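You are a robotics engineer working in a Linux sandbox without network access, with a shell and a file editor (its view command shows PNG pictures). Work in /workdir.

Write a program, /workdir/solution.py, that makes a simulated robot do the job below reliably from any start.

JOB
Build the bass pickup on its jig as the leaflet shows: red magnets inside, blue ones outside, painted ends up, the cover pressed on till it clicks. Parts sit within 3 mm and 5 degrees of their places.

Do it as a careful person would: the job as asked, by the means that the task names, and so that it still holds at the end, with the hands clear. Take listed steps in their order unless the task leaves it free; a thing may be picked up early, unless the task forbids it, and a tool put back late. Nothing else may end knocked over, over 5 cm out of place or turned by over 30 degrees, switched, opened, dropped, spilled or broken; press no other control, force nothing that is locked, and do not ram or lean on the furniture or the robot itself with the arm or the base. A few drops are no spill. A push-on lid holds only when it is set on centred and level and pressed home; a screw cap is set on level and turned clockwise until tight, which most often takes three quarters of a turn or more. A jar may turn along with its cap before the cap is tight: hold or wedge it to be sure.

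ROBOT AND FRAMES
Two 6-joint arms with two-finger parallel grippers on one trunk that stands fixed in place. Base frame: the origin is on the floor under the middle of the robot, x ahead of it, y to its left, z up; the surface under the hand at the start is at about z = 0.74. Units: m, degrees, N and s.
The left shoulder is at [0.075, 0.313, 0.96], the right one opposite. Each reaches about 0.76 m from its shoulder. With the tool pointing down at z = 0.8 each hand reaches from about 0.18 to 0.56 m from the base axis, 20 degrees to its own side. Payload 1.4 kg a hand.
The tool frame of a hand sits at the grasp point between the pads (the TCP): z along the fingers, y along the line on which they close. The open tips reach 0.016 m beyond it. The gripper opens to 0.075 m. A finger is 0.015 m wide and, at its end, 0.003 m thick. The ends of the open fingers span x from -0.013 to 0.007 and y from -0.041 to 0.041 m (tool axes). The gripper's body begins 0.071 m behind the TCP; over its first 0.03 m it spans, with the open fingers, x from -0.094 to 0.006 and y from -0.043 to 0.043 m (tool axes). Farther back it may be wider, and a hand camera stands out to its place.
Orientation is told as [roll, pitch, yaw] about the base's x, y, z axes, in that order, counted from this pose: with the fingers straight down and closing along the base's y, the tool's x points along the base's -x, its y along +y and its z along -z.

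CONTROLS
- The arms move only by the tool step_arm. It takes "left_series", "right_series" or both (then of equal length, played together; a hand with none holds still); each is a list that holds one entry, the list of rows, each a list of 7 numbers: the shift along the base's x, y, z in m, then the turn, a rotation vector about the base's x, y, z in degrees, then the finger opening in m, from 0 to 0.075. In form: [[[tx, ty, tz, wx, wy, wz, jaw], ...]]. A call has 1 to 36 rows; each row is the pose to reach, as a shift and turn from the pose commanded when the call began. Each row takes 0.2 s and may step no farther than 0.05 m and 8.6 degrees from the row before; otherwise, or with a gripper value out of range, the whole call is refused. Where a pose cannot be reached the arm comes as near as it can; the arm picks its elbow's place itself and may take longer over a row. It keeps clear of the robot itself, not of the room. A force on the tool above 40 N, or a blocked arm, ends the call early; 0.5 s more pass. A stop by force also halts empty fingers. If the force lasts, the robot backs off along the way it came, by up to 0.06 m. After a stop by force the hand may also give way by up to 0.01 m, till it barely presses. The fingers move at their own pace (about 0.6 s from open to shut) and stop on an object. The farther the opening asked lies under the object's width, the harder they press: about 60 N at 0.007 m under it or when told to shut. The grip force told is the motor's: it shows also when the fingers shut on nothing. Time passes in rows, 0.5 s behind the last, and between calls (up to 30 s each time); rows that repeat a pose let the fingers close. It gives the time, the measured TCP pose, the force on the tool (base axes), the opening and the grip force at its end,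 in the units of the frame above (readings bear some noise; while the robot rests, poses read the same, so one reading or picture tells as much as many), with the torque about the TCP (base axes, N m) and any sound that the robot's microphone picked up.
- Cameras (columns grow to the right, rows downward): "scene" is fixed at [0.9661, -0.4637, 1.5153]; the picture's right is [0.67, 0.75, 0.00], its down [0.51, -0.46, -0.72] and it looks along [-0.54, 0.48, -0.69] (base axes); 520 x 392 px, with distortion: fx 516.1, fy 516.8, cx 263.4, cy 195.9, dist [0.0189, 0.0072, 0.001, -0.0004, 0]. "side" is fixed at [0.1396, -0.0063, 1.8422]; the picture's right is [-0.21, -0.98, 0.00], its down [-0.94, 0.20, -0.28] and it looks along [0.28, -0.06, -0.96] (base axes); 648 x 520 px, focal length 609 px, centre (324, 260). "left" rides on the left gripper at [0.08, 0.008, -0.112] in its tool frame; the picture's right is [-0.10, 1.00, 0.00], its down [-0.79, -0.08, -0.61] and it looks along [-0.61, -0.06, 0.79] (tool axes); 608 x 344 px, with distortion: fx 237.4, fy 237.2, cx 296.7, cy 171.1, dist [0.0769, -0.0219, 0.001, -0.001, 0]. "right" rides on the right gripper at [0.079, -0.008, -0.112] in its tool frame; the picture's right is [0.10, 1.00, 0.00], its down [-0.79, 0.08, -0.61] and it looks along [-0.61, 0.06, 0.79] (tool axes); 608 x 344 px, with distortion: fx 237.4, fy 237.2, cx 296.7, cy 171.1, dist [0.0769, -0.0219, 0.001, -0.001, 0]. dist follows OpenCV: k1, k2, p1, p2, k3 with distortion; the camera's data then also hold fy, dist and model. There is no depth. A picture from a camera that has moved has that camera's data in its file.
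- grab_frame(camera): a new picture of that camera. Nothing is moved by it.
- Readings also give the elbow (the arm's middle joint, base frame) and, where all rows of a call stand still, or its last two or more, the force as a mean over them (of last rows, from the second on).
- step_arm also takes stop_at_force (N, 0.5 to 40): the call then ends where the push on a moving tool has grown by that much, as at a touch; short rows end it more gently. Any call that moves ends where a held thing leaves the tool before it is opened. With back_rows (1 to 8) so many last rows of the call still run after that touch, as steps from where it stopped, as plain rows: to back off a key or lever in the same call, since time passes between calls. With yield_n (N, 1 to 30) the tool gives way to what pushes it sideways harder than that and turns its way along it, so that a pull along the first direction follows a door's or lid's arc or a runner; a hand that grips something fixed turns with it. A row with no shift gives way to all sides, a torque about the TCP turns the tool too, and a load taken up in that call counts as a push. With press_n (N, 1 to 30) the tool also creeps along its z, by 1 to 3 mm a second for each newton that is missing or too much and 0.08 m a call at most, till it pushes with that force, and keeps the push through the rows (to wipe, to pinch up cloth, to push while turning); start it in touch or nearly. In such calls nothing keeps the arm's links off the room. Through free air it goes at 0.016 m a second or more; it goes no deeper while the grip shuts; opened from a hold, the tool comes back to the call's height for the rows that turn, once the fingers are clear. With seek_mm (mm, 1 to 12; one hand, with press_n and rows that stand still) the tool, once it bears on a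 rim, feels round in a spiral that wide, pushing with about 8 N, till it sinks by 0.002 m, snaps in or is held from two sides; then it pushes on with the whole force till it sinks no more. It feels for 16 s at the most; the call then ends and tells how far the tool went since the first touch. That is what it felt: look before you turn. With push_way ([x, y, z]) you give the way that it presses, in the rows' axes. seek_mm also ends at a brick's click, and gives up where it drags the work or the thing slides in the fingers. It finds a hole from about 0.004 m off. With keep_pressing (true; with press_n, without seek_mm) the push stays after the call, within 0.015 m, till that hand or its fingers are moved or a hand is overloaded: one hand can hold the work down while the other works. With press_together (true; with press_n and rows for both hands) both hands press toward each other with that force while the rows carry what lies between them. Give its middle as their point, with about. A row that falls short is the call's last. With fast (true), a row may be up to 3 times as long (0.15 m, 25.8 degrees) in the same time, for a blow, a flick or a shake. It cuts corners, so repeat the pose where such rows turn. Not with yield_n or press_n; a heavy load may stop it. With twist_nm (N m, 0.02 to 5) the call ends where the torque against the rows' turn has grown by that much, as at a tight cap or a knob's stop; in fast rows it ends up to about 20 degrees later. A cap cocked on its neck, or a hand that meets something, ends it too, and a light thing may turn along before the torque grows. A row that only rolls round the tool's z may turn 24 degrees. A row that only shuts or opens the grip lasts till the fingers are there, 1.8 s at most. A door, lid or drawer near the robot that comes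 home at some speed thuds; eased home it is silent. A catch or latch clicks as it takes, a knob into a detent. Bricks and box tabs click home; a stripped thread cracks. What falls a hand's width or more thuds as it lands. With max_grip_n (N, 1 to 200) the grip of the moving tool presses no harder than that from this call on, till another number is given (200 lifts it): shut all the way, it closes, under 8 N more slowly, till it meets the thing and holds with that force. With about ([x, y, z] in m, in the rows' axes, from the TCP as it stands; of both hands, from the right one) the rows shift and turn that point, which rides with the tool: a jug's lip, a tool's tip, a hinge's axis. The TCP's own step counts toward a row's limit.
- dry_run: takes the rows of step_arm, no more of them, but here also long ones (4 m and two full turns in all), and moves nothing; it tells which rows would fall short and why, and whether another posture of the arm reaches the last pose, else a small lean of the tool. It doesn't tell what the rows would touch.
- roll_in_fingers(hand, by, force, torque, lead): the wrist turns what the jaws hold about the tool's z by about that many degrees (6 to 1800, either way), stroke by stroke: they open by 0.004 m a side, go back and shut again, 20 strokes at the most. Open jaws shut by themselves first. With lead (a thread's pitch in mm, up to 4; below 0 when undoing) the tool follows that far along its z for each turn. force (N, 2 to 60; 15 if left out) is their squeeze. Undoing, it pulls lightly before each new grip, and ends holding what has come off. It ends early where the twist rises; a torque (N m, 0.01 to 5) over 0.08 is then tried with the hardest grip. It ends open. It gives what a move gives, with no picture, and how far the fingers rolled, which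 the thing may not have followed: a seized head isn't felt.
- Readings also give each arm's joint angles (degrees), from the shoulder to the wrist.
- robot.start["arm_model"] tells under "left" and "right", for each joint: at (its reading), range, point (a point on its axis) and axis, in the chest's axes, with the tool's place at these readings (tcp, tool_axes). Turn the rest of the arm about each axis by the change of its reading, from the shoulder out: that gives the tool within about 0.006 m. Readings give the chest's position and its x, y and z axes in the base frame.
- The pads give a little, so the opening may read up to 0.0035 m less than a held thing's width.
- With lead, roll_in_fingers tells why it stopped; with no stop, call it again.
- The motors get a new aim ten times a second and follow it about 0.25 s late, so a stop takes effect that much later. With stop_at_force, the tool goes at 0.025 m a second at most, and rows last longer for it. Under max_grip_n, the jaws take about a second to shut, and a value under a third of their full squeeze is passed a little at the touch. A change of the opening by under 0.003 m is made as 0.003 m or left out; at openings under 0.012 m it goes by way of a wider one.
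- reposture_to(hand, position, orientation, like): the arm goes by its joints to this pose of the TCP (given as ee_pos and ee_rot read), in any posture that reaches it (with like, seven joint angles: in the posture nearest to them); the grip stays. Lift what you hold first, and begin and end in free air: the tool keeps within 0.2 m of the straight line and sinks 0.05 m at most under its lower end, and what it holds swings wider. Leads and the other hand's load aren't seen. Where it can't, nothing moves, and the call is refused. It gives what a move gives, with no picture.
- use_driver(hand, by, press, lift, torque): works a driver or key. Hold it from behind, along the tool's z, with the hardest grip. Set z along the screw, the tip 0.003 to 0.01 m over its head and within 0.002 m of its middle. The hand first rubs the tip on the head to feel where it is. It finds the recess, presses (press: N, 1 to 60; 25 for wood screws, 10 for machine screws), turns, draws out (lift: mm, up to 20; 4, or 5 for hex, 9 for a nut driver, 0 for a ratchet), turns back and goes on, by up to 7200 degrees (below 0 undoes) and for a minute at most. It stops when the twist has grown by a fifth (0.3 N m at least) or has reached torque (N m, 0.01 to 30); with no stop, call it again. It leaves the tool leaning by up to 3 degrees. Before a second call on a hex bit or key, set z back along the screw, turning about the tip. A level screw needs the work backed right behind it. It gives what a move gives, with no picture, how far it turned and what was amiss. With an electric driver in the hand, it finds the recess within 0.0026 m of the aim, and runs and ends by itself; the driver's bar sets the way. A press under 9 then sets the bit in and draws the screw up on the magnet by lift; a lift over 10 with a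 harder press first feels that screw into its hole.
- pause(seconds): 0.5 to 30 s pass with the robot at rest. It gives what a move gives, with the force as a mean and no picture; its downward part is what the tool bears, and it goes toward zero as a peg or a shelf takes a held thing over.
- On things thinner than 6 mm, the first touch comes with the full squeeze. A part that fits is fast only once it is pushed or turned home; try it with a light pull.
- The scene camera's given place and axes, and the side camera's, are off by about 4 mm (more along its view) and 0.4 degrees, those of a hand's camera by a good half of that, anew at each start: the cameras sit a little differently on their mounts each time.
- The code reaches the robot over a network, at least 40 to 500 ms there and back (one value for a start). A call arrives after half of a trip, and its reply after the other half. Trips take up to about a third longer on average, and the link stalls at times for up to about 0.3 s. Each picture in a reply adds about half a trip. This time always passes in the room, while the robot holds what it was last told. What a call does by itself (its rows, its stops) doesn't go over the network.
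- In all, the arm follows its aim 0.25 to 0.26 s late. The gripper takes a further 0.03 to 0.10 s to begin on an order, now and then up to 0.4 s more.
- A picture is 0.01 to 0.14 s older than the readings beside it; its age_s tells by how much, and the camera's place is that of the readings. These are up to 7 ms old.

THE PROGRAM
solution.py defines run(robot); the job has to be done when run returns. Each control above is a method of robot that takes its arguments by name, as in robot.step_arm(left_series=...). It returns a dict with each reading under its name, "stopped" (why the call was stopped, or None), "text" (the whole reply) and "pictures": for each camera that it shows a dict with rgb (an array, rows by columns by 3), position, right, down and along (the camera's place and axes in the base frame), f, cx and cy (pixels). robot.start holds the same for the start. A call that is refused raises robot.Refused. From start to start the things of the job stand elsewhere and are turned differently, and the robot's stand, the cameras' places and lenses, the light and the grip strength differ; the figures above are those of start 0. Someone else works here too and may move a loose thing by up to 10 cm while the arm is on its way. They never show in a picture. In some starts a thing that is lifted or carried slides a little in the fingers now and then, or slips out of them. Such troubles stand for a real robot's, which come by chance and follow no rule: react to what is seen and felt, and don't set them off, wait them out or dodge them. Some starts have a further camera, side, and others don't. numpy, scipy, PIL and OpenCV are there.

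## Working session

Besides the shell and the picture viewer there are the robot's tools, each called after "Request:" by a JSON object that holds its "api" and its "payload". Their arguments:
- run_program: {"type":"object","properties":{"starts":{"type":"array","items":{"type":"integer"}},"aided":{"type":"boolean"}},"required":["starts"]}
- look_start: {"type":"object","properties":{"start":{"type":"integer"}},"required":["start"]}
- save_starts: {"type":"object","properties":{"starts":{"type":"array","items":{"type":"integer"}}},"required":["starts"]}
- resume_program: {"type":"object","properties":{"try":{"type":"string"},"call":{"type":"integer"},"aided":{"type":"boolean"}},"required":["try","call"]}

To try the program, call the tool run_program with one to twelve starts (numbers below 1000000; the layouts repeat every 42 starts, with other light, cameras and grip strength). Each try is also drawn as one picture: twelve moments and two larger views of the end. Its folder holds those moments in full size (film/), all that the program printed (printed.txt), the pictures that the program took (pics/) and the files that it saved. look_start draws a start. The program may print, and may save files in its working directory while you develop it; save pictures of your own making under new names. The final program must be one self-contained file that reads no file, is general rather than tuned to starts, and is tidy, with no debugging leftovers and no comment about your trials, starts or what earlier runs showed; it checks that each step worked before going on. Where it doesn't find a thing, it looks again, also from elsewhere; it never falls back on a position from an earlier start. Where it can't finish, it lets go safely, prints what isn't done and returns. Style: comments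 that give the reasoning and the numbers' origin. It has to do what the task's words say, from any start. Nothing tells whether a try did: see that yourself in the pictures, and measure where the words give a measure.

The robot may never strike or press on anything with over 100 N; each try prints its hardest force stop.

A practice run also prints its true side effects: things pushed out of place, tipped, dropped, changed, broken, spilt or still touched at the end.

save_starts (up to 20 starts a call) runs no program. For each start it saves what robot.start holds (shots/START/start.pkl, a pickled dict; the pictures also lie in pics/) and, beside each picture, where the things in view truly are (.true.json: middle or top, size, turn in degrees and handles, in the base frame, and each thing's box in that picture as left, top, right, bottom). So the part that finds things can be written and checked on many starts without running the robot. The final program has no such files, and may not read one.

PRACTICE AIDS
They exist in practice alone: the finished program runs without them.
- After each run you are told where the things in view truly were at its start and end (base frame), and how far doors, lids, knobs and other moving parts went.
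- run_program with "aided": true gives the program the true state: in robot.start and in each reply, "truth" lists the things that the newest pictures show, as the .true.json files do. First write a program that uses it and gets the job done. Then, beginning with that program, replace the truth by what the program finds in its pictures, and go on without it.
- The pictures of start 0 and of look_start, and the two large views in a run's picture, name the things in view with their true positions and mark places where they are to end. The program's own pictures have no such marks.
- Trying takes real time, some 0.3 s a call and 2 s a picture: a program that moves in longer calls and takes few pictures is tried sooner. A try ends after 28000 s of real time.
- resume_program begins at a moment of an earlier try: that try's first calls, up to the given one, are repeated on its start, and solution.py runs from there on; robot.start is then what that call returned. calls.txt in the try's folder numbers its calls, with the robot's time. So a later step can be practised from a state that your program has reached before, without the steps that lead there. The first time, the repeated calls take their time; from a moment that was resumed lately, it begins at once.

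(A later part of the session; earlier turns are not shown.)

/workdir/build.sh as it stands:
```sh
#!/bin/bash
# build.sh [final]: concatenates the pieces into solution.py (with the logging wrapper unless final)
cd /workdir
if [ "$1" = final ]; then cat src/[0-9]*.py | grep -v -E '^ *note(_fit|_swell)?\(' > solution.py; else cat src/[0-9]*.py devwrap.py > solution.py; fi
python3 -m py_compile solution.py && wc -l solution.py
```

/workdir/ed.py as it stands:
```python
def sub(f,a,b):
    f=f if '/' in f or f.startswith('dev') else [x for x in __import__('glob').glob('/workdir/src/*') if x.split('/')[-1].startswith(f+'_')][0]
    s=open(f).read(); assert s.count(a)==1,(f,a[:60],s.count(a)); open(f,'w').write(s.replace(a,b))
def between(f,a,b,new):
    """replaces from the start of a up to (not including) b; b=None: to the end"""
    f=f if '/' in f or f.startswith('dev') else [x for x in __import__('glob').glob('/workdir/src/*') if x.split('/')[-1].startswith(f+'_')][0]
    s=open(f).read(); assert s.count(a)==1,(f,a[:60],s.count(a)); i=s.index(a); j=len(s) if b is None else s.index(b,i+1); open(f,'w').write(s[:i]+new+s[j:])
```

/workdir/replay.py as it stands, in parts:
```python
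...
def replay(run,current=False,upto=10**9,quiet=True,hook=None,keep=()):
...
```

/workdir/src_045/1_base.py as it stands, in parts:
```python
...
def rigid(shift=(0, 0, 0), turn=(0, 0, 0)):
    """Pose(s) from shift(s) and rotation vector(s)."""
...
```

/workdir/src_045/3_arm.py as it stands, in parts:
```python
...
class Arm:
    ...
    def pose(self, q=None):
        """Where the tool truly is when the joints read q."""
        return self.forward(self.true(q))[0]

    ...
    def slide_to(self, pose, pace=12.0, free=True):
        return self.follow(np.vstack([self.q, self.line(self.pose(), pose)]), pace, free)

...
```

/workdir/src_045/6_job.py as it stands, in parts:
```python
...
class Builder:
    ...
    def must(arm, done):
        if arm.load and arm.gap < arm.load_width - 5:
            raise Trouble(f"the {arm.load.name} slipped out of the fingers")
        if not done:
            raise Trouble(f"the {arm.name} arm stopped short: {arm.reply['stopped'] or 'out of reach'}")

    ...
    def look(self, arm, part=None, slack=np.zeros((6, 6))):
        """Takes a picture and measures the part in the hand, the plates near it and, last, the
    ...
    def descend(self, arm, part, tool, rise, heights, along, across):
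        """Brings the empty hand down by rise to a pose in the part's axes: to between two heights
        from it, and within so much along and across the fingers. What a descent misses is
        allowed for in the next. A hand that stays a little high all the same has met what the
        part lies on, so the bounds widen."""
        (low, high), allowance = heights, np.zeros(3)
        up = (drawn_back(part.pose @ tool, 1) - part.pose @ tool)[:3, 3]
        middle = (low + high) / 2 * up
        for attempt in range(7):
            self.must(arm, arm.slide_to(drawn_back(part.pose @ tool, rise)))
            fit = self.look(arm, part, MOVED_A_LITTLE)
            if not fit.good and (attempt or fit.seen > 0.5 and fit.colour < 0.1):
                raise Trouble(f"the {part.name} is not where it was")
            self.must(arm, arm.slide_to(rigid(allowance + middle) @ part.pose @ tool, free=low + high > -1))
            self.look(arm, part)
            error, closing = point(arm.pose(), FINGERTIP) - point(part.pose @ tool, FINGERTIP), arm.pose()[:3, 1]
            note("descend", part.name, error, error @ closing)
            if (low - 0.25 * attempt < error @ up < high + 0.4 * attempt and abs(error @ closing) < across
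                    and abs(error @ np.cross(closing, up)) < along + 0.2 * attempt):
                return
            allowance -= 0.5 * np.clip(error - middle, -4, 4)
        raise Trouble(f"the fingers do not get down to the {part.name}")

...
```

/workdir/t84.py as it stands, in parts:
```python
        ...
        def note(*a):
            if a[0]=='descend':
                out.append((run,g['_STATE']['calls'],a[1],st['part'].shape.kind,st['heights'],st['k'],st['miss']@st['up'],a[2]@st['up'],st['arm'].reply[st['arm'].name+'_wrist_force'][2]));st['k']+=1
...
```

```bash
cd /workdir && grep -n -A8 "def drawn_back" src/*.py && python - <<'E'
from ed import *
sub('6','''        allowed for in the next. A hand that stays a little high all the same has met what the
        part lies on, so the bounds widen."""
''','''        allowed for in the next. In free air a hand ends at most 4 mm over its aim. If it is meant to
        touch and stays higher, it has landed: aiming deeper would only press harder, and it may
        seem high by what pictures can err in depth."""
''')
sub('6','''        middle = (low + high) / 2 * up
''','''        middle, free = (low + high) / 2 * up, low + high > -1
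''')
sub('6','''            self.must(arm, arm.slide_to(rigid(allowance + middle) @ part.pose @ tool, free=low + high > -1))
            self.look(arm, part)
''','''            aim = rigid(allowance + middle) @ part.pose @ tool
            self.must(arm, arm.slide_to(aim, free=free))
            landed = not free and (arm.pose() - aim)[:3, 3] @ up > 4.5
            self.look(arm, part)
''')
sub('6','''            note("descend", part.name, error, error @ closing)
            if (low - 0.25 * attempt < error @ up < high + 0.4 * attempt and abs(error @ closing) < across
                    and abs(error @ np.cross(closing, up)) < along + 0.2 * attempt):
                return
            allowance -= 0.5 * np.clip(error - middle, -4, 4)
''','''            note("descend", part.name, error, error @ closing, "landed" * landed)
            if (low - 0.25 * attempt < error @ up < high + 0.4 * attempt + 3.5 * landed
                    and abs(error @ closing) < across and abs(error @ np.cross(closing, up)) < along + 0.2 * attempt):
                return
            miss = np.clip(error - middle, -4, 4)
            allowance -= 0.5 * (miss - landed * (miss @ up) * up)
''')
E
sed -n 230,260p src/6_job.py; cat e5.py
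```

```text
src/1_base.py:80:def drawn_back(tool, distance):
src/1_base.py-81-    """The tool's pose(s) as nearly straight up as goes without moving along the closing line."""
src/1_base.py-82-    up = UP - tool[..., :3, 1] * tool[..., 2:3, 1]
src/1_base.py-83-    return rigid(distance * up / norm(up, axis=-1, keepdims=True)) @ tool
src/1_base.py-84-
src/1_base.py-85-
src/1_base.py-86-def carried(source, target):
src/1_base.py-87-    """The matrix that turns a twist of the source pose into that of a target fixed to it."""
src/1_base.py-88-    relative = inv(target) @ source
        return True

    def descend(self, arm, part, tool, rise, heights, along, across):
        """Brings the empty hand down by rise to a pose in the part's axes: to between two heights
        from it, and within so much along and across the fingers. What a descent misses is
        allowed for in the next. In free air a hand ends at most 4 mm over its aim. If it is meant to
        touch and stays higher, it has landed: aiming deeper would only press harder, and it may
        seem high by what pictures can err in depth."""
        (low, high), allowance = heights, np.zeros(3)
        up = (drawn_back(part.pose @ tool, 1) - part.pose @ tool)[:3, 3]
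        middle, free = (low + high) / 2 * up, low + high > -1
        for attempt in range(7):
            self.must(arm, arm.slide_to(drawn_back(part.pose @ tool, rise)))
            fit = self.look(arm, part, MOVED_A_LITTLE)
            if not fit.good and (attempt or fit.seen > 0.5 and fit.colour < 0.1):
                raise Trouble(f"the {part.name} is not where it was")
            aim = rigid(allowance + middle) @ part.pose @ tool
            self.must(arm, arm.slide_to(aim, free=free))
            landed = not free and (arm.pose() - aim)[:3, 3] @ up > 4.5
            self.look(arm, part)
            error, closing = point(arm.pose(), FINGERTIP) - point(part.pose @ tool, FINGERTIP), arm.pose()[:3, 1]
            note("descend", part.name, error, error @ closing, "landed" * landed)
            if (low - 0.25 * attempt < error @ up < high + 0.4 * attempt + 3.5 * landed
                    and abs(error @ closing) < across and abs(error @ np.cross(closing, up)) < along + 0.2 * attempt):
                return
            miss = np.clip(error - middle, -4, 4)
            allowance -= 0.5 * (miss - landed * (miss @ up) * up)
        raise Trouble(f"the fingers do not get down to the {part.name}")

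    # -- setting it down



# experiment: parts are let fall on their way, to practise the recovery
_rng = np.random.default_rng(int(_time.time() * 1000) % 100000)
_drops = {}
_deliver, _send = Builder.deliver, Arm.send
DROPS = {"plate": 1, "upright": 1}
def _exp_deliver(self, arm, seat):
    part = arm.load
    if _drops.get(part, 0) < DROPS.get(part.shape.kind, 0):
        _drops[part] = _drops.get(part, 0) + 1
        arm.drop_at = _rng.uniform(0.15, 0.9)
    _deliver(self, arm, seat)
def _exp_call(self, control, **kw):
    if control == "step_arm" and getattr(self, "drop_at", None):
        rows = kw[self.name + "_series"][0]
        k = int(self.drop_at * len(rows)); self.drop_at = None
        for r in rows[k:]: r[6] = min((self.gap + 8) / 1000, 0.075)
        del rows[k + 3:]
        self.take_reading(_call(self, control, **kw))
        note("EXP drop", self.load.name, self.pose()[:3, 3])
        self.command_known = False
        self.settle_command()
        raise Trouble("EXP dropped " + self.load.name)
    return _call(self, control, **kw)
_call = Arm.call
Arm.call = _exp_call
Builder.deliver = _exp_deliver
ROUNDS = 200
```

```bash
cd /workdir && ./build.sh && awk 'length>120' src/*.py | grep -v note | head
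```

```text
2173 solution.py
```

Request:
{"api": "run_program", "payload": {"starts": [248,257,263,281,288,299]}}

```text
start 248: the program ran to its end; ended at 68 s after 27 calls; force stops 0; side effects: none; picture: runs/047_start248/film.png
truly, at the start (base frame, m): brass baseplate middle [0.399, 0.228, 0.758], turned -142.0 degrees; copper coil middle [0.489, -0.184, 0.759], turned -154.0 degrees; short magnet middle [0.376, -0.273, 0.752], turned 161.0 degrees; tall magnet middle [0.384, -0.202, 0.753], turned -146.0 degrees; tall magnet middle [0.398, -0.355, 0.753], turned 47.0 degrees; short magnet middle [0.452, -0.37, 0.746], turned 124.0 degrees; top plate middle [0.477, 0.162, 0.759], turned 0.0 degrees; pickup cover middle [0.443, 0.056, 0.757], turned 178.0 degrees; plate board middle [0.47, 0.165, 0.748], turned -90.0 degrees; pickup jig middle [0.47, -0.05, 0.753], turned -90.0 degrees; magnet board middle [0.47, -0.265, 0.746], turned -90.0 degrees; pickup leaflet middle [0.634, -0.05, 0.883], turned -90.0 degrees; red patch plug middle [0.46, 0.335, 0.747], turned -178.0 degrees; yellow patch plug middle [0.46, -0.436, 0.747], turned 2.0 degrees; red patch plug middle [0.5, 0.335, 0.747], turned -178.0 degrees; yellow patch plug middle [0.5, -0.436, 0.747], turned 2.0 degrees
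truly, at the end (base frame, m): brass baseplate middle [0.399, 0.228, 0.758], turned -142.0 degrees; copper coil middle [0.489, -0.184, 0.759], turned -154.0 degrees; short magnet middle [0.376, -0.273, 0.752], turned 161.0 degrees; tall magnet middle [0.384, -0.202, 0.753], turned -146.0 degrees; tall magnet middle [0.398, -0.355, 0.753], turned 47.0 degrees; short magnet middle [0.452, -0.37, 0.746], turned 124.0 degrees; top plate middle [0.477, 0.162, 0.759], turned 0.0 degrees; pickup cover middle [0.443, 0.056, 0.756], turned 178.0 degrees; yellow patch plug middle [0.46, -0.436, 0.747], turned 2.0 degrees; red patch plug middle [0.46, 0.335, 0.747], turned -178.0 degrees; red patch lead middle [0.481, 0.459, 0.743]; yellow patch plug middle [0.5, -0.436, 0.747], turned 2.0 degrees; red patch plug middle [0.5, 0.335, 0.747], turned -178.0 degrees; magnet board middle [0.47, -0.265, 0.746], turned -90.0 degrees; yellow patch lead middle [0.48, -0.559, 0.743]; blue patch plug middle [0.54, -0.436, 0.747], turned 2.0 degrees
Not done: baseplate, coil, magnets, top plate, cover
late": 4, "upright": 1.8, "lying": 2.5}[part.shape.kind], 3)
                 ^^^^^^^^^^^^^^^^^^^^^^^^^^^^^^^^^^^^^^^^^^^^^^^^^^^^^^^^^^^^^^^
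  File "solution.py", line 1719, in descend
    note("descend", part.name, error, error @ closing, "landed" * landed)
                                                       ~~~~~~~~~^~~~~~~~
TypeError: can't multiply sequence by non-int of type 'numpy.bool'

cpu 26 s, calls 27, t 67.7

start 257: the program ran to its end; ended at 79 s after 27 calls; force stops 0; side effects: none; picture: runs/047_start257/film.png
truly, at the start (base frame, m): brass baseplate middle [0.521, 0.178, 0.761], turned 167.0 degrees; copper coil middle [0.379, -0.273, 0.755], turned 38.0 degrees; short magnet middle [0.379, -0.36, 0.746], turned 85.0 degrees; tall magnet middle [0.377, -0.395, 0.753], turned 52.0 degrees; tall magnet middle [0.523, -0.216, 0.753], turned -125.0 degrees; short magnet middle [0.476, -0.41, 0.752], turned 149.0 degrees; top plate middle [0.466, 0.096, 0.759], turned -3.0 degrees; pickup cover middle [0.462, 0.026, 0.76], turned -3.0 degrees; pickup jig middle [0.47, -0.1, 0.753], turned -90.0 degrees; magnet board middle [0.47, -0.315, 0.746], turned -90.0 degrees; red patch lead middle [0.481, 0.409, 0.743]; red patch plug middle [0.46, 0.285, 0.747], turned -178.0 degrees; pickup leaflet middle [0.634, -0.1, 0.883], turned -90.0 degrees; red patch plug middle [0.5, 0.285, 0.747], turned -178.0 degrees; green patch lead middle [0.56, 0.409, 0.743]; green patch plug middle [0.54, 0.285, 0.747], turned -178.0 degrees
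truly, at the end (base frame, m): brass baseplate middle [0.521, 0.178, 0.761], turned 167.0 degrees; copper coil middle [0.379, -0.273, 0.755], turned 38.0 degrees; short magnet middle [0.379, -0.36, 0.746], turned 85.0 degrees; tall magnet middle [0.377, -0.395, 0.753], turned 52.0 degrees; tall magnet middle [0.523, -0.216, 0.753], turned -125.0 degrees; short magnet middle [0.476, -0.41, 0.752], turned 149.0 degrees; top plate middle [0.466, 0.096, 0.759], turned -3.0 degrees; pickup cover middle [0.462, 0.026, 0.76], turned -3.0 degrees; red patch lead middle [0.481, 0.409, 0.743]; yellow patch plug middle [0.46, -0.486, 0.747], turned 2.0 degrees; red patch plug middle [0.46, 0.285, 0.747], turned -178.0 degrees; magnet board middle [0.47, -0.315, 0.746], turned -90.0 degrees; yellow patch plug middle [0.5, -0.486, 0.747], turned 2.0 degrees; red patch plug middle [0.5, 0.285, 0.747], turned -178.0 degrees; green patch plug middle [0.54, 0.285, 0.747], turned -178.0 degrees; blue patch plug middle [0.54, -0.486, 0.747], turned 2.0 degrees
Not done: baseplate, coil, magnets, top plate, cover
late": 4, "upright": 1.8, "lying": 2.5}[part.shape.kind], 3)
                 ^^^^^^^^^^^^^^^^^^^^^^^^^^^^^^^^^^^^^^^^^^^^^^^^^^^^^^^^^^^^^^^
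  File "solution.py", line 1719, in descend
    note("descend", part.name, error, error @ closing, "landed" * landed)
                                                       ~~~~~~~~~^~~~~~~~
TypeError: can't multiply sequence by non-int of type 'numpy.bool'

cpu 24 s, calls 27, t 78.8

start 263: the program ran to its end; ended at 85 s after 29 calls; force stops 0; side effects: none; picture: runs/047_start263/film.png
truly, at the start (base frame, m): brass baseplate middle [0.584, 0.295, 0.762], turned 106.0 degrees; copper coil middle [0.608, -0.249, 0.759], turned 15.0 degrees; short magnet middle [0.496, -0.261, 0.752], turned -21.0 degrees; tall magnet middle [0.541, -0.115, 0.753], turned -28.0 degrees; tall magnet middle [0.491, -0.18, 0.753], turned -118.0 degrees; short magnet middle [0.514, -0.107, 0.746], turned 155.0 degrees; top plate middle [0.577, 0.211, 0.759], turned 0.0 degrees; pickup cover middle [0.461, 0.25, 0.75], turned -95.0 degrees; plate board middle [0.57, 0.215, 0.748], turned -90.0 degrees; pickup jig middle [0.57, 0.0, 0.753], turned -90.0 degrees; yellow patch plug middle [0.56, -0.386, 0.747], turned 2.0 degrees; red patch plug middle [0.56, 0.385, 0.747], turned -178.0 degrees; yellow patch lead middle [0.58, -0.509, 0.743]; red patch plug middle [0.6, 0.385, 0.747], turned -178.0 degrees; yellow patch plug middle [0.6, -0.386, 0.747], turned 2.0 degrees; green patch plug middle [0.64, 0.385, 0.747], turned -178.0 degrees
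truly, at the end (base frame, m): brass baseplate middle [0.584, 0.295, 0.762], turned 106.0 degrees; copper coil middle [0.608, -0.249, 0.759], turned 15.0 degrees; short magnet middle [0.496, -0.261, 0.752], turned -21.0 degrees; tall magnet middle [0.541, -0.115, 0.753], turned -28.0 degrees; tall magnet middle [0.491, -0.18, 0.753], turned -118.0 degrees; short magnet middle [0.514, -0.107, 0.746], turned 155.0 degrees; top plate middle [0.577, 0.211, 0.759], turned 0.0 degrees; pickup cover middle [0.461, 0.25, 0.75], turned -95.0 degrees; yellow patch plug middle [0.56, -0.386, 0.747], turned 2.0 degrees; red patch plug middle [0.56, 0.385, 0.747], turned -178.0 degrees; yellow patch plug middle [0.6, -0.386, 0.747], turned 2.0 degrees; red patch plug middle [0.6, 0.385, 0.747], turned -178.0 degrees; yellow patch lead middle [0.58, -0.509, 0.743]; red patch lead middle [0.581, 0.509, 0.743]; magnet board middle [0.57, -0.215, 0.746], turned -90.0 degrees; plate board middle [0.57, 0.215, 0.748], turned -90.0 degrees
Not done: baseplate, coil, magnets, top plate, cover
late": 4, "upright": 1.8, "lying": 2.5}[part.shape.kind], 3)
                 ^^^^^^^^^^^^^^^^^^^^^^^^^^^^^^^^^^^^^^^^^^^^^^^^^^^^^^^^^^^^^^^
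  File "solution.py", line 1719, in descend
    note("descend", part.name, error, error @ closing, "landed" * landed)
                                                       ~~~~~~~~~^~~~~~~~
TypeError: can't multiply sequence by non-int of type 'numpy.bool'

cpu 46 s, calls 29, t 84.9

start 281: the program ran to its end; ended at 66 s after 27 calls; force stops 0; side effects: none; picture: runs/047_start281/film.png
truly, at the start (base frame, m): brass baseplate middle [0.402, 0.32, 0.76], turned 158.0 degrees; copper coil middle [0.47, -0.209, 0.759], turned -65.0 degrees; short magnet middle [0.418, -0.056, 0.746], turned -179.0 degrees; tall magnet middle [0.462, -0.066, 0.753], turned 179.0 degrees; tall magnet middle [0.377, -0.238, 0.753], turned 139.0 degrees; short magnet middle [0.39, -0.175, 0.752], turned -172.0 degrees; top plate middle [0.47, 0.259, 0.759], turned 3.0 degrees; pickup cover middle [0.474, 0.189, 0.76], turned 3.0 degrees; plate board middle [0.463, 0.262, 0.748], turned -87.0 degrees; pickup jig middle [0.47, 0.05, 0.753], turned -90.0 degrees; yellow patch plug middle [0.46, -0.335, 0.747], turned 2.0 degrees; yellow patch lead middle [0.48, -0.459, 0.743]; yellow patch plug middle [0.5, -0.335, 0.747], turned 2.0 degrees; pickup leaflet middle [0.634, 0.05, 0.883], turned -90.0 degrees; blue patch plug middle [0.54, -0.335, 0.747], turned 2.0 degrees; blue patch lead middle [0.56, -0.459, 0.743]
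truly, at the end (base frame, m): brass baseplate middle [0.403, 0.32, 0.76], turned 158.0 degrees; copper coil middle [0.47, -0.209, 0.759], turned -65.0 degrees; short magnet middle [0.418, -0.056, 0.746], turned -179.0 degrees; tall magnet middle [0.462, -0.066, 0.753], turned 179.0 degrees; tall magnet middle [0.377, -0.238, 0.753], turned 139.0 degrees; short magnet middle [0.39, -0.175, 0.752], turned -172.0 degrees; top plate middle [0.47, 0.259, 0.759], turned 3.0 degrees; pickup cover middle [0.474, 0.189, 0.76], turned 3.0 degrees; yellow patch plug middle [0.46, -0.335, 0.747], turned 2.0 degrees; red patch plug middle [0.46, 0.435, 0.747], turned -178.0 degrees; yellow patch lead middle [0.48, -0.459, 0.743]; yellow patch plug middle [0.5, -0.335, 0.747], turned 2.0 degrees; red patch plug middle [0.5, 0.435, 0.747], turned -178.0 degrees; plate board middle [0.464, 0.262, 0.748], turned -87.0 degrees; red patch lead middle [0.48, 0.559, 0.743]; blue patch plug middle [0.54, -0.335, 0.747], turned 2.0 degrees
Not done: baseplate, coil, magnets, top plate, cover
late": 4, "upright": 1.8, "lying": 2.5}[part.shape.kind], 3)
                 ^^^^^^^^^^^^^^^^^^^^^^^^^^^^^^^^^^^^^^^^^^^^^^^^^^^^^^^^^^^^^^^
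  File "solution.py", line 1719, in descend
    note("descend", part.name, error, error @ closing, "landed" * landed)
                                                       ~~~~~~~~~^~~~~~~~
TypeError: can't multiply sequence by non-int of type 'numpy.bool'

cpu 23 s, calls 27, t 66.4

start 288: the program ran to its end; ended at 85 s after 29 calls; force stops 0; side effects: none; picture: runs/047_start288/film.png
truly, at the start (base frame, m): brass baseplate middle [0.586, 0.292, 0.759], turned 114.0 degrees; copper coil middle [0.454, -0.309, 0.754], turned 172.0 degrees; short magnet middle [0.438, -0.16, 0.752], turned -65.0 degrees; tall magnet middle [0.445, -0.193, 0.753], turned 52.0 degrees; tall magnet middle [0.439, -0.111, 0.753], turned 162.0 degrees; short magnet middle [0.426, -0.248, 0.752], turned 31.0 degrees; top plate middle [0.527, 0.212, 0.759], turned 0.0 degrees; pickup cover middle [0.441, 0.306, 0.758], turned -81.0 degrees; plate board middle [0.52, 0.215, 0.748], turned -90.0 degrees; pickup jig middle [0.52, 0.0, 0.753], turned -90.0 degrees; magnet board middle [0.52, -0.215, 0.746], turned -90.0 degrees; red patch plug middle [0.51, 0.385, 0.747], turned -178.0 degrees; red patch plug middle [0.55, 0.385, 0.747], turned -178.0 degrees; green patch plug middle [0.59, 0.385, 0.747], turned -178.0 degrees; pickup leaflet middle [0.684, 0.0, 0.883], turned -90.0 degrees; green patch plug middle [0.63, 0.385, 0.747], turned -178.0 degrees
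truly, at the end (base frame, m): brass baseplate middle [0.586, 0.292, 0.759], turned 114.0 degrees; copper coil middle [0.454, -0.309, 0.754], turned 172.0 degrees; short magnet middle [0.438, -0.16, 0.752], turned -65.0 degrees; tall magnet middle [0.445, -0.193, 0.753], turned 52.0 degrees; tall magnet middle [0.439, -0.111, 0.753], turned 162.0 degrees; short magnet middle [0.426, -0.248, 0.752], turned 31.0 degrees; top plate middle [0.527, 0.212, 0.759], turned 0.0 degrees; pickup cover middle [0.441, 0.306, 0.758], turned -81.0 degrees; red patch plug middle [0.51, 0.385, 0.747], turned -178.0 degrees; yellow patch plug middle [0.51, -0.385, 0.747], turned 2.0 degrees; red patch plug middle [0.55, 0.385, 0.747], turned -178.0 degrees; red patch lead middle [0.53, 0.509, 0.743]; yellow patch plug middle [0.55, -0.385, 0.747], turned 2.0 degrees; yellow patch lead middle [0.53, -0.509, 0.743]; plate board middle [0.52, 0.215, 0.748], turned -90.0 degrees; magnet board middle [0.52, -0.215, 0.746], turned -90.0 degrees
Not done: baseplate, coil, magnets, top plate, cover
late": 4, "upright": 1.8, "lying": 2.5}[part.shape.kind], 3)
                 ^^^^^^^^^^^^^^^^^^^^^^^^^^^^^^^^^^^^^^^^^^^^^^^^^^^^^^^^^^^^^^^
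  File "solution.py", line 1719, in descend
    note("descend", part.name, error, error @ closing, "landed" * landed)
                                                       ~~~~~~~~~^~~~~~~~
TypeError: can't multiply sequence by non-int of type 'numpy.bool'

cpu 40 s, calls 29, t 85.0

start 299: the program ran to its end; ended at 76 s after 27 calls; force stops 0; side effects: none; picture: runs/047_start299/film.png
truly, at the start (base frame, m): brass baseplate middle [0.521, 0.178, 0.761], turned 167.0 degrees; copper coil middle [0.379, -0.273, 0.755], turned 38.0 degrees; short magnet middle [0.379, -0.36, 0.746], turned 85.0 degrees; tall magnet middle [0.377, -0.395, 0.753], turned 52.0 degrees; tall magnet middle [0.523, -0.216, 0.753], turned -125.0 degrees; short magnet middle [0.476, -0.41, 0.752], turned 149.0 degrees; top plate middle [0.466, 0.096, 0.759], turned -3.0 degrees; pickup cover middle [0.462, 0.026, 0.76], turned -3.0 degrees; magnet board middle [0.47, -0.315, 0.746], turned -90.0 degrees; red patch lead middle [0.481, 0.409, 0.743]; red patch plug middle [0.46, 0.285, 0.747], turned -178.0 degrees; pickup jig middle [0.47, -0.1, 0.753], turned -90.0 degrees; red patch plug middle [0.5, 0.285, 0.747], turned -178.0 degrees; green patch lead middle [0.56, 0.409, 0.743]; green patch plug middle [0.54, 0.285, 0.747], turned -178.0 degrees; yellow patch plug middle [0.46, -0.486, 0.747], turned 2.0 degrees
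truly, at the end (base frame, m): brass baseplate middle [0.521, 0.178, 0.761], turned 167.0 degrees; copper coil middle [0.379, -0.273, 0.755], turned 38.0 degrees; short magnet middle [0.379, -0.36, 0.746], turned 85.0 degrees; tall magnet middle [0.377, -0.395, 0.753], turned 52.0 degrees; tall magnet middle [0.523, -0.216, 0.753], turned -125.0 degrees; short magnet middle [0.476, -0.41, 0.752], turned 149.0 degrees; top plate middle [0.466, 0.096, 0.759], turned -3.0 degrees; pickup cover middle [0.462, 0.026, 0.76], turned -3.0 degrees; red patch lead middle [0.481, 0.409, 0.743]; yellow patch plug middle [0.46, -0.486, 0.747], turned 2.0 degrees; red patch plug middle [0.46, 0.285, 0.747], turned -178.0 degrees; magnet board middle [0.47, -0.315, 0.746], turned -90.0 degrees; red patch plug middle [0.5, 0.285, 0.747], turned -178.0 degrees; yellow patch plug middle [0.5, -0.486, 0.747], turned 2.0 degrees; green patch plug middle [0.54, 0.285, 0.747], turned -178.0 degrees; blue patch plug middle [0.54, -0.486, 0.747], turned 2.0 degrees
Not done: baseplate, coil, magnets, top plate, cover
late": 4, "upright": 1.8, "lying": 2.5}[part.shape.kind], 3)
                 ^^^^^^^^^^^^^^^^^^^^^^^^^^^^^^^^^^^^^^^^^^^^^^^^^^^^^^^^^^^^^^^
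  File "solution.py", line 1719, in descend
    note("descend", part.name, error, error @ closing, "landed" * landed)
                                                       ~~~~~~~~~^~~~~~~~
TypeError: can't multiply sequence by non-int of type 'numpy.bool'

cpu 24 s, calls 27, t 75.6
```

```bash
cd /workdir && python - <<'E'
from ed import *
sub('6','''"landed" * landed)''','''"landed" if landed else "")''')
E
./build.sh && cat > t87.py <<'E'
from replay import *
import sys
g=replay(sys.argv[1],current=True,upto=int(sys.argv[2]),quiet=False)
print(g['k'])
E
timeout 500 python t87.py 043_start229 60 2>&1 | grep -v slabs | tail -30
```

```text
2173 solution.py
  plate board [514.40 215.30 740.00] -90 0 
  magnet board [ 513.40 -215.20  740.00] -90 0 
  baseplate [458.40 300.90 752.60] -178 8 
  coil [ 548.30 -215.20  751.80] -90 1 
  top plate [521.00 212.60 756.80] 180 0 
  cover [467.30 143.70 749.90] -22 0 
  blue magnet [ 420.80 -128.00  740.00] 0 0 
  red magnet [ 454.60 -122.70  740.00] 0 0 
  red magnet [ 499.90 -122.00  740.00] 0 0 
  blue magnet [ 557.00 -308.70  740.00] 0 0
[15] route baseplate left c2.6 lean-20 x-18 z0.6 yaw2
[23] descend baseplate [-4.26 -0.39 -2.43] -0.18 
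[27] descend baseplate [0.79 1.16 0.10] 1.13 
[28] gap 41.30
[30] hold [ 0.34 -0.15  0.33  0.32 -0.08 -0.10]
[30] deliver 0.26 3 0.00
[34] thread [ 0.90  1.07  9.94  0.15 -0.14  0.15] [ 0.00  1.18  0.00 -0.52  0.06 -0.17]
[36] thread [ 2.19  2.97 10.53  0.53 -0.31  0.11] [ 0.00  1.21  0.00 -0.05  0.11 -0.13]
[38] thread [ 2.02  3.34 10.56  0.55 -0.24  0.12] [ 0.00  1.22  0.00 -0.01  0.02 -0.13]
[40] thread [ 0.30  0.26 -1.52 -0.63  0.35  0.11] [ 0.00 -0.01  0.00  0.10  0.03 -0.13]
[42] thread [-0.73 -0.33 -9.36 -0.71  0.78 -0.02] [ 0.00  0.02  0.00 -0.17 -0.14  0.04]
[42] threaded
[47] left baseplate 0.91 0.21 0.59
[47] route coil right c1.5 lean-24 x-10 z6.1 yaw90
[55] descend coil [ 0.45  0.30 -0.03] -0.45 
[56] gap 29.00
[58] hold [-0.17 -0.03  0.05 -0.35 -0.02  0.01]
[58] deliver 0.15 3 0.00
cpu 27 s, calls 60, t None
62
```

Request:
{"api": "run_program", "payload": {"starts": [248,257,263,281,288]}}

```text
start 248: the program ran to its end; ended at 657 s after 315 calls; force stops 0; side effects: none; picture: runs/048_start248/film.png
truly, at the start (base frame, m): brass baseplate middle [0.399, 0.228, 0.758], turned -142.0 degrees; copper coil middle [0.489, -0.184, 0.759], turned -154.0 degrees; short magnet middle [0.376, -0.273, 0.752], turned 161.0 degrees; tall magnet middle [0.384, -0.202, 0.753], turned -146.0 degrees; tall magnet middle [0.398, -0.355, 0.753], turned 47.0 degrees; short magnet middle [0.452, -0.37, 0.746], turned 124.0 degrees; top plate middle [0.477, 0.162, 0.759], turned 0.0 degrees; pickup cover middle [0.443, 0.056, 0.757], turned 178.0 degrees; plate board middle [0.47, 0.165, 0.748], turned -90.0 degrees; pickup jig middle [0.47, -0.05, 0.753], turned -90.0 degrees; magnet board middle [0.47, -0.265, 0.746], turned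 -90.0 degrees; pickup leaflet middle [0.634, -0.05, 0.883], turned -90.0 degrees; red patch plug middle [0.46, 0.335, 0.747], turned -178.0 degrees; yellow patch plug middle [0.46, -0.436, 0.747], turned 2.0 degrees; red patch plug middle [0.5, 0.335, 0.747], turned -178.0 degrees; yellow patch plug middle [0.5, -0.436, 0.747], turned 2.0 degrees
truly, at the end (base frame, m): brass baseplate middle [0.469, -0.049, 0.763], turned 90.0 degrees; copper coil middle [0.469, -0.049, 0.768], turned -90.0 degrees; short magnet middle [0.469, -0.02, 0.773], turned 75.0 degrees; tall magnet middle [0.469, -0.039, 0.774], turned 135.0 degrees; tall magnet middle [0.47, -0.059, 0.774], turned -20.0 degrees; short magnet middle [0.47, -0.078, 0.773], turned -166.0 degrees; top plate middle [0.469, -0.05, 0.777], turned -89.0 degrees; pickup cover middle [0.469, -0.049, 0.771], turned 92.0 degrees; yellow patch plug middle [0.46, -0.436, 0.747], turned 2.0 degrees; red patch plug middle [0.46, 0.335, 0.747], turned -178.0 degrees; red patch lead middle [0.481, 0.459, 0.743]; yellow patch plug middle [0.5, -0.436, 0.747], turned 2.0 degrees; red patch plug middle [0.5, 0.335, 0.747], turned -178.0 degrees; magnet board middle [0.47, -0.265, 0.746], turned -90.0 degrees; yellow patch lead middle [0.48, -0.559, 0.743]; blue patch plug middle [0.54, -0.436, 0.747], turned 2.0 degrees
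The pickup is built and its cover has clicked.
cpu 128 s, calls 315, t 656.7

start 257: the program ran to its end; ended at 896 s after 370 calls; force stops 0; side effects: none; picture: runs/048_start257/film.png
truly, at the start (base frame, m): brass baseplate middle [0.521, 0.178, 0.761], turned 167.0 degrees; copper coil middle [0.379, -0.273, 0.755], turned 38.0 degrees; short magnet middle [0.379, -0.36, 0.746], turned 85.0 degrees; tall magnet middle [0.377, -0.395, 0.753], turned 52.0 degrees; tall magnet middle [0.523, -0.216, 0.753], turned -125.0 degrees; short magnet middle [0.476, -0.41, 0.752], turned 149.0 degrees; top plate middle [0.466, 0.096, 0.759], turned -3.0 degrees; pickup cover middle [0.462, 0.026, 0.76], turned -3.0 degrees; pickup jig middle [0.47, -0.1, 0.753], turned -90.0 degrees; magnet board middle [0.47, -0.315, 0.746], turned -90.0 degrees; red patch lead middle [0.481, 0.409, 0.743]; red patch plug middle [0.46, 0.285, 0.747], turned -178.0 degrees; pickup leaflet middle [0.634, -0.1, 0.883], turned -90.0 degrees; red patch plug middle [0.5, 0.285, 0.747], turned -178.0 degrees; green patch lead middle [0.56, 0.409, 0.743]; green patch plug middle [0.54, 0.285, 0.747], turned -178.0 degrees
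truly, at the end (base frame, m): brass baseplate middle [0.47, -0.1, 0.763], turned 90.0 degrees; copper coil middle [0.47, -0.101, 0.768], turned 90.0 degrees; short magnet middle [0.47, -0.13, 0.773], turned -165.0 degrees; tall magnet middle [0.47, -0.091, 0.774], turned -29.0 degrees; tall magnet middle [0.47, -0.111, 0.774], turned -122.0 degrees; short magnet middle [0.47, -0.072, 0.773], turned 75.0 degrees; top plate middle [0.47, -0.101, 0.777], turned -90.0 degrees; pickup cover middle [0.47, -0.1, 0.771], turned 89.0 degrees; red patch lead middle [0.481, 0.409, 0.743]; red patch plug middle [0.46, 0.285, 0.747], turned -178.0 degrees; yellow patch plug middle [0.46, -0.486, 0.747], turned 2.0 degrees; magnet board middle [0.47, -0.315, 0.746], turned -90.0 degrees; red patch plug middle [0.5, 0.285, 0.747], turned -178.0 degrees; yellow patch plug middle [0.5, -0.486, 0.747], turned 2.0 degrees; green patch plug middle [0.54, 0.285, 0.747], turned -178.0 degrees; blue patch plug middle [0.54, -0.486, 0.747], turned 2.0 degrees
truly, parts that move: middle fret slides from 0 (shut) to 2 (open) mm: 0 at the start, 0 to 0 on the way, 0 at the end
Setback: the coil slipped out of the fingers
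The pickup is built and its cover has clicked.
cpu 146 s, calls 370, t 896.0

start 263: the program ran to its end; ended at 819 s after 349 calls; force stops 0; side effects: none; picture: runs/048_start263/film.png
truly, at the start (base frame, m): brass baseplate middle [0.584, 0.295, 0.762], turned 106.0 degrees; copper coil middle [0.608, -0.249, 0.759], turned 15.0 degrees; short magnet middle [0.496, -0.261, 0.752], turned -21.0 degrees; tall magnet middle [0.541, -0.115, 0.753], turned -28.0 degrees; tall magnet middle [0.491, -0.18, 0.753], turned -118.0 degrees; short magnet middle [0.514, -0.107, 0.746], turned 155.0 degrees; top plate middle [0.577, 0.211, 0.759], turned 0.0 degrees; pickup cover middle [0.461, 0.25, 0.75], turned -95.0 degrees; plate board middle [0.57, 0.215, 0.748], turned -90.0 degrees; pickup jig middle [0.57, 0.0, 0.753], turned -90.0 degrees; yellow patch plug middle [0.56, -0.386, 0.747], turned 2.0 degrees; red patch plug middle [0.56, 0.385, 0.747], turned -178.0 degrees; yellow patch lead middle [0.58, -0.509, 0.743]; red patch plug middle [0.6, 0.385, 0.747], turned -178.0 degrees; yellow patch plug middle [0.6, -0.386, 0.747], turned 2.0 degrees; green patch plug middle [0.64, 0.385, 0.747], turned -178.0 degrees
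truly, at the end (base frame, m): brass baseplate middle [0.57, 0.0, 0.763], turned 90.0 degrees; copper coil middle [0.57, 0.0, 0.768], turned 90.0 degrees; short magnet middle [0.569, 0.029, 0.773], turned 43.0 degrees; tall magnet middle [0.569, 0.01, 0.774], turned -13.0 degrees; tall magnet middle [0.569, -0.009, 0.774], turned -59.0 degrees; short magnet middle [0.569, -0.029, 0.773], turned -180.0 degrees; top plate middle [0.57, 0.0, 0.777], turned -90.0 degrees; pickup cover middle [0.57, 0.0, 0.771], turned 89.0 degrees; yellow patch plug middle [0.56, -0.386, 0.747], turned 2.0 degrees; red patch plug middle [0.56, 0.385, 0.747], turned -178.0 degrees; yellow patch plug middle [0.6, -0.386, 0.747], turned 2.0 degrees; red patch plug middle [0.6, 0.385, 0.747], turned -178.0 degrees; red patch lead middle [0.581, 0.509, 0.743]; yellow patch lead middle [0.58, -0.509, 0.743]; magnet board middle [0.57, -0.215, 0.746], turned -90.0 degrees; plate board middle [0.57, 0.215, 0.748], turned -90.0 degrees
The pickup is built and its cover has clicked.
cpu 234 s, calls 349, t 818.8

start 281: the program ran to its end; ended at 648 s after 321 calls; force stops 0; side effects: none; picture: runs/048_start281/film.png
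truly, at the start (base frame, m): brass baseplate middle [0.402, 0.32, 0.76], turned 158.0 degrees; copper coil middle [0.47, -0.209, 0.759], turned -65.0 degrees; short magnet middle [0.418, -0.056, 0.746], turned -179.0 degrees; tall magnet middle [0.462, -0.066, 0.753], turned 179.0 degrees; tall magnet middle [0.377, -0.238, 0.753], turned 139.0 degrees; short magnet middle [0.39, -0.175, 0.752], turned -172.0 degrees; top plate middle [0.47, 0.259, 0.759], turned 3.0 degrees; pickup cover middle [0.474, 0.189, 0.76], turned 3.0 degrees; plate board middle [0.463, 0.262, 0.748], turned -87.0 degrees; pickup jig middle [0.47, 0.05, 0.753], turned -90.0 degrees; yellow patch plug middle [0.46, -0.335, 0.747], turned 2.0 degrees; yellow patch lead middle [0.48, -0.459, 0.743]; yellow patch plug middle [0.5, -0.335, 0.747], turned 2.0 degrees; pickup leaflet middle [0.634, 0.05, 0.883], turned -90.0 degrees; blue patch plug middle [0.54, -0.335, 0.747], turned 2.0 degrees; blue patch lead middle [0.56, -0.459, 0.743]
truly, at the end (base frame, m): brass baseplate middle [0.469, 0.05, 0.763], turned 90.0 degrees; copper coil middle [0.469, 0.05, 0.768], turned 90.0 degrees; short magnet middle [0.469, 0.078, 0.773], turned 84.0 degrees; tall magnet middle [0.469, 0.04, 0.774], turned -134.0 degrees; tall magnet middle [0.469, 0.059, 0.774], turned 69.0 degrees; short magnet middle [0.469, 0.02, 0.773], turned -14.0 degrees; top plate middle [0.469, 0.05, 0.777], turned -90.0 degrees; pickup cover middle [0.469, 0.05, 0.771], turned -91.0 degrees; yellow patch plug middle [0.46, -0.335, 0.747], turned 2.0 degrees; red patch plug middle [0.46, 0.435, 0.747], turned -178.0 degrees; yellow patch lead middle [0.48, -0.459, 0.743]; yellow patch plug middle [0.5, -0.335,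 0.747], turned 2.0 degrees; red patch plug middle [0.5, 0.435, 0.747], turned -178.0 degrees; plate board middle [0.464, 0.261, 0.748], turned -87.0 degrees; red patch lead middle [0.48, 0.559, 0.743]; blue patch plug middle [0.54, -0.335, 0.747], turned 2.0 degrees
truly, parts that move: middle fret slides from 0 (shut) to 2 (open) mm: 0 at the start, 0 to 0 on the way, 0 at the end
The pickup is built and its cover has clicked.
cpu 111 s, calls 321, t 647.7

start 288: the program ran to its end; ended at 954 s after 433 calls; force stops 0; side effects: none; picture: runs/048_start288/film.png
truly, at the start (base frame, m): brass baseplate middle [0.586, 0.292, 0.759], turned 114.0 degrees; copper coil middle [0.454, -0.309, 0.754], turned 172.0 degrees; short magnet middle [0.438, -0.16, 0.752], turned -65.0 degrees; tall magnet middle [0.445, -0.193, 0.753], turned 52.0 degrees; tall magnet middle [0.439, -0.111, 0.753], turned 162.0 degrees; short magnet middle [0.426, -0.248, 0.752], turned 31.0 degrees; top plate middle [0.527, 0.212, 0.759], turned 0.0 degrees; pickup cover middle [0.441, 0.306, 0.758], turned -81.0 degrees; plate board middle [0.52, 0.215, 0.748], turned -90.0 degrees; pickup jig middle [0.52, 0.0, 0.753], turned -90.0 degrees; magnet board middle [0.52, -0.215, 0.746], turned -90.0 degrees; red patch plug middle [0.51, 0.385, 0.747], turned -178.0 degrees; red patch plug middle [0.55, 0.385, 0.747], turned -178.0 degrees; green patch plug middle [0.59, 0.385, 0.747], turned -178.0 degrees; pickup leaflet middle [0.684, 0.0, 0.883], turned -90.0 degrees; green patch plug middle [0.63, 0.385, 0.747], turned -178.0 degrees
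truly, at the end (base frame, m): brass baseplate middle [0.52, 0.0, 0.763], turned 90.0 degrees; copper coil middle [0.519, 0.001, 0.768], turned -90.0 degrees; short magnet middle [0.519, -0.029, 0.773], turned -136.0 degrees; tall magnet middle [0.519, -0.009, 0.774], turned -75.0 degrees; tall magnet middle [0.519, 0.01, 0.774], turned -124.0 degrees; short magnet middle [0.519, 0.03, 0.773], turned -118.0 degrees; top plate middle [0.519, 0.0, 0.777], turned -90.0 degrees; pickup cover middle [0.52, 0.0, 0.771], turned -89.0 degrees; red patch plug middle [0.51, 0.385, 0.747], turned -178.0 degrees; yellow patch plug middle [0.51, -0.385, 0.747], turned 2.0 degrees; red patch plug middle [0.55, 0.385, 0.747], turned -178.0 degrees; red patch lead middle [0.53, 0.509, 0.743]; yellow patch plug middle [0.55, -0.385, 0.747], turned 2.0 degrees; yellow patch lead middle [0.53, -0.509, 0.743]; plate board middle [0.52, 0.215, 0.748], turned -90.0 degrees; green patch plug middle [0.59, 0.385, 0.747], turned -178.0 degrees
truly, parts that move: middle fret slides from 0 (shut) to 2 (open) mm: 0 at the start, 0 to 0 on the way, 0 at the end
Setback: the baseplate is not where it was
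Setback: the baseplate is not where it was
Setback: the left arm stopped short: stopped in row 5 (left hand): the arm was blocked (hand on something outside); the commanded pose is now the measured one
Setback: the left arm stopped short: stopped in row 6 (left hand): the arm was blocked (hand on something outside); the commanded pose is now the measured one
Setback: the left arm stopped short: stopped in row 6 (left hand): the arm was blocked (hand on something outside); the commanded pose is now the measured one
The pickup is built and its cover has clicked.
cpu 217 s, calls 433, t 953.5
```

```bash
cd /workdir; cat nt.sh; grep -v -E "slabs|thread|^  " runs/048_start288/notes.txt | head -70 | cut -c1-260; grep -h landed runs/048_*/notes.txt
```

```text
#!/bin/bash
# nt.sh run [from to] [all]: the notes of a run, briefly
f=runs/$1/notes.txt; a=${2:-0}; b=${3:-9999}
awk -v a=$a -v b=$b '/^\[/{n=substr($1,2)+0} n>=a&&n<=b' $f | if [ -z "$4" ]; then grep -v -E "thread |descend|^  |^\[[0-9]+\] (gap|hold|deliver|down|threaded|survey)"; else cat; fi | sed -E 's/np.float64//g; s/  +/ /g' | cut -c1-150
[15] survey 
[29] survey 
[29] route baseplate left c8.1 lean-36 x-10 z4.8 yaw-65
[31] TROUBLE the baseplate is not where it was
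[48] survey 
[48] route baseplate left c8.3 lean-32 x-18 z4.4 yaw-65
[52] TROUBLE the baseplate is not where it was
[54] !! stopped in row 5 (left hand): the arm was blocked (hand on something outside); the commanded pose is now the measured one | ['stops so far: 1']
[54] TROUBLE the left arm stopped short: stopped in row 5 (left hand): the arm was blocked (hand on something outside); the commanded pose is now the measured one
[57] !! stopped in row 6 (left hand): the arm was blocked (hand on something outside); the commanded pose is now the measured one | ['stops so far: 2']
[57] TROUBLE the left arm stopped short: stopped in row 6 (left hand): the arm was blocked (hand on something outside); the commanded pose is now the measured one
[60] !! stopped in row 6 (left hand): the arm was blocked (hand on something outside); the commanded pose is now the measured one | ['stops so far: 3']
[60] TROUBLE the left arm stopped short: stopped in row 6 (left hand): the arm was blocked (hand on something outside); the commanded pose is now the measured one
[78] survey 
[78] route baseplate left c14.4 lean16 x-10 z2.5 yaw115 ->rest [370.00   0.00]
[87] descend baseplate [-0.36 -0.89 -6.44] -0.43 
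[91] descend baseplate [-1.24 -0.03 -1.16] 0.93 
[92] gap 41.30
[94] hold [-0.41 -0.03 -0.97  0.18  0.16  0.00]
[94] deliver 1.52 1.50
[99] down [370.11   5.00 738.29] 1.62
[104] left baseplate [369.80   1.50 739.99]
[104] route baseplate right c12.7 lean-20 x-10 z3.0 yaw-0
[112] descend baseplate [-0.10  0.70  0.71] 0.70 
[116] descend baseplate [1.52 0.91 0.59] 0.92 
[118] gap 41.30
[120] hold [ 0.27 -0.00  0.34  0.05 -0.32 -0.13]
[120] deliver 0.03 3 0.00
[140] down 0.41 -0.10 0.01
[145] left baseplate 0.23 0.14 0.46
[145] route coil right c2.2 lean-20 x-10 z9.6 yaw-8
[151] descend coil [-2.59  0.19  0.86] 0.33 
[152] gap 29.30
[154] hold [ 0.76  0.12  0.50 -0.17 -0.18  0.61]
[154] deliver 0.19 3 0.00
[174] left coil 0.50 -0.09 0.93
[174] route blue magnet right c0.1 lean8 x-1 z12.5 yaw-0
[180] descend blue magnet [-2.44 -0.23 -2.00] -0.25 
[184] descend blue magnet [2.87 0.79 2.68] 0.80 
[188] descend blue magnet [-1.00 -0.65  0.27] -0.65 
[189] gap 10.50
[191] hold [ 0.04  0.18  0.01  0.06  0.32 -0.00]
[191] deliver 0.09 5.50 0.00
[203] down 0.47 2.03 0.00
[208] left blue magnet 0.36 -0.09 0.46
[208] route red magnet right c0.3 lean16 x-1 z15.7 yaw75
[214] descend red magnet [1.47 2.60 1.06] -0.75 
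[218] descend red magnet [0.38 0.83 0.24] -0.15 
[219] gap 10.50
[221] hold [ 0.27  0.23  0.03  0.18  0.17 -0.00]
[221] deliver 0.03 5.50 0.00
[231] down 0.45 1.71 0.00
[237] left red magnet 0.34 0.23 0.38
[237] route red magnet right c0.4 lean16 x-1 z15.7 yaw45
[243] descend red magnet [-1.36  0.11 -1.23] 1.03 
[244] gap 10.50
[246] hold [-0.06  0.16 -0.07 -0.07  0.62 -0.00]
[246] deliver 0.12 5.50 0.00
[264] left red magnet 0.32 -0.81 0.62
[264] route blue magnet right c3.7 lean32 x-2 z15.2 yaw75
[270] descend blue magnet [2.41 2.00 0.33] -1.80 
[274] descend blue magnet [-0.98 -0.86  0.73] 0.71 
[275] gap 10.50
[277] hold [-0.04  0.07 -0.14 -0.02  0.66  0.00]
[277] deliver 0.76 5.50 0.00
[290] down 1.02 6.24 0.02
[295] left blue magnet 0.32 -0.55 0.16
[295] route top plate left c2.5 lean-20 x-10 z0.6 yaw-0
[303] descend top plate [-4.16 -0.59  1.73] -0.61 
[307] descend top plate [ 0.71  1.12 -4.23] 1.11 
```

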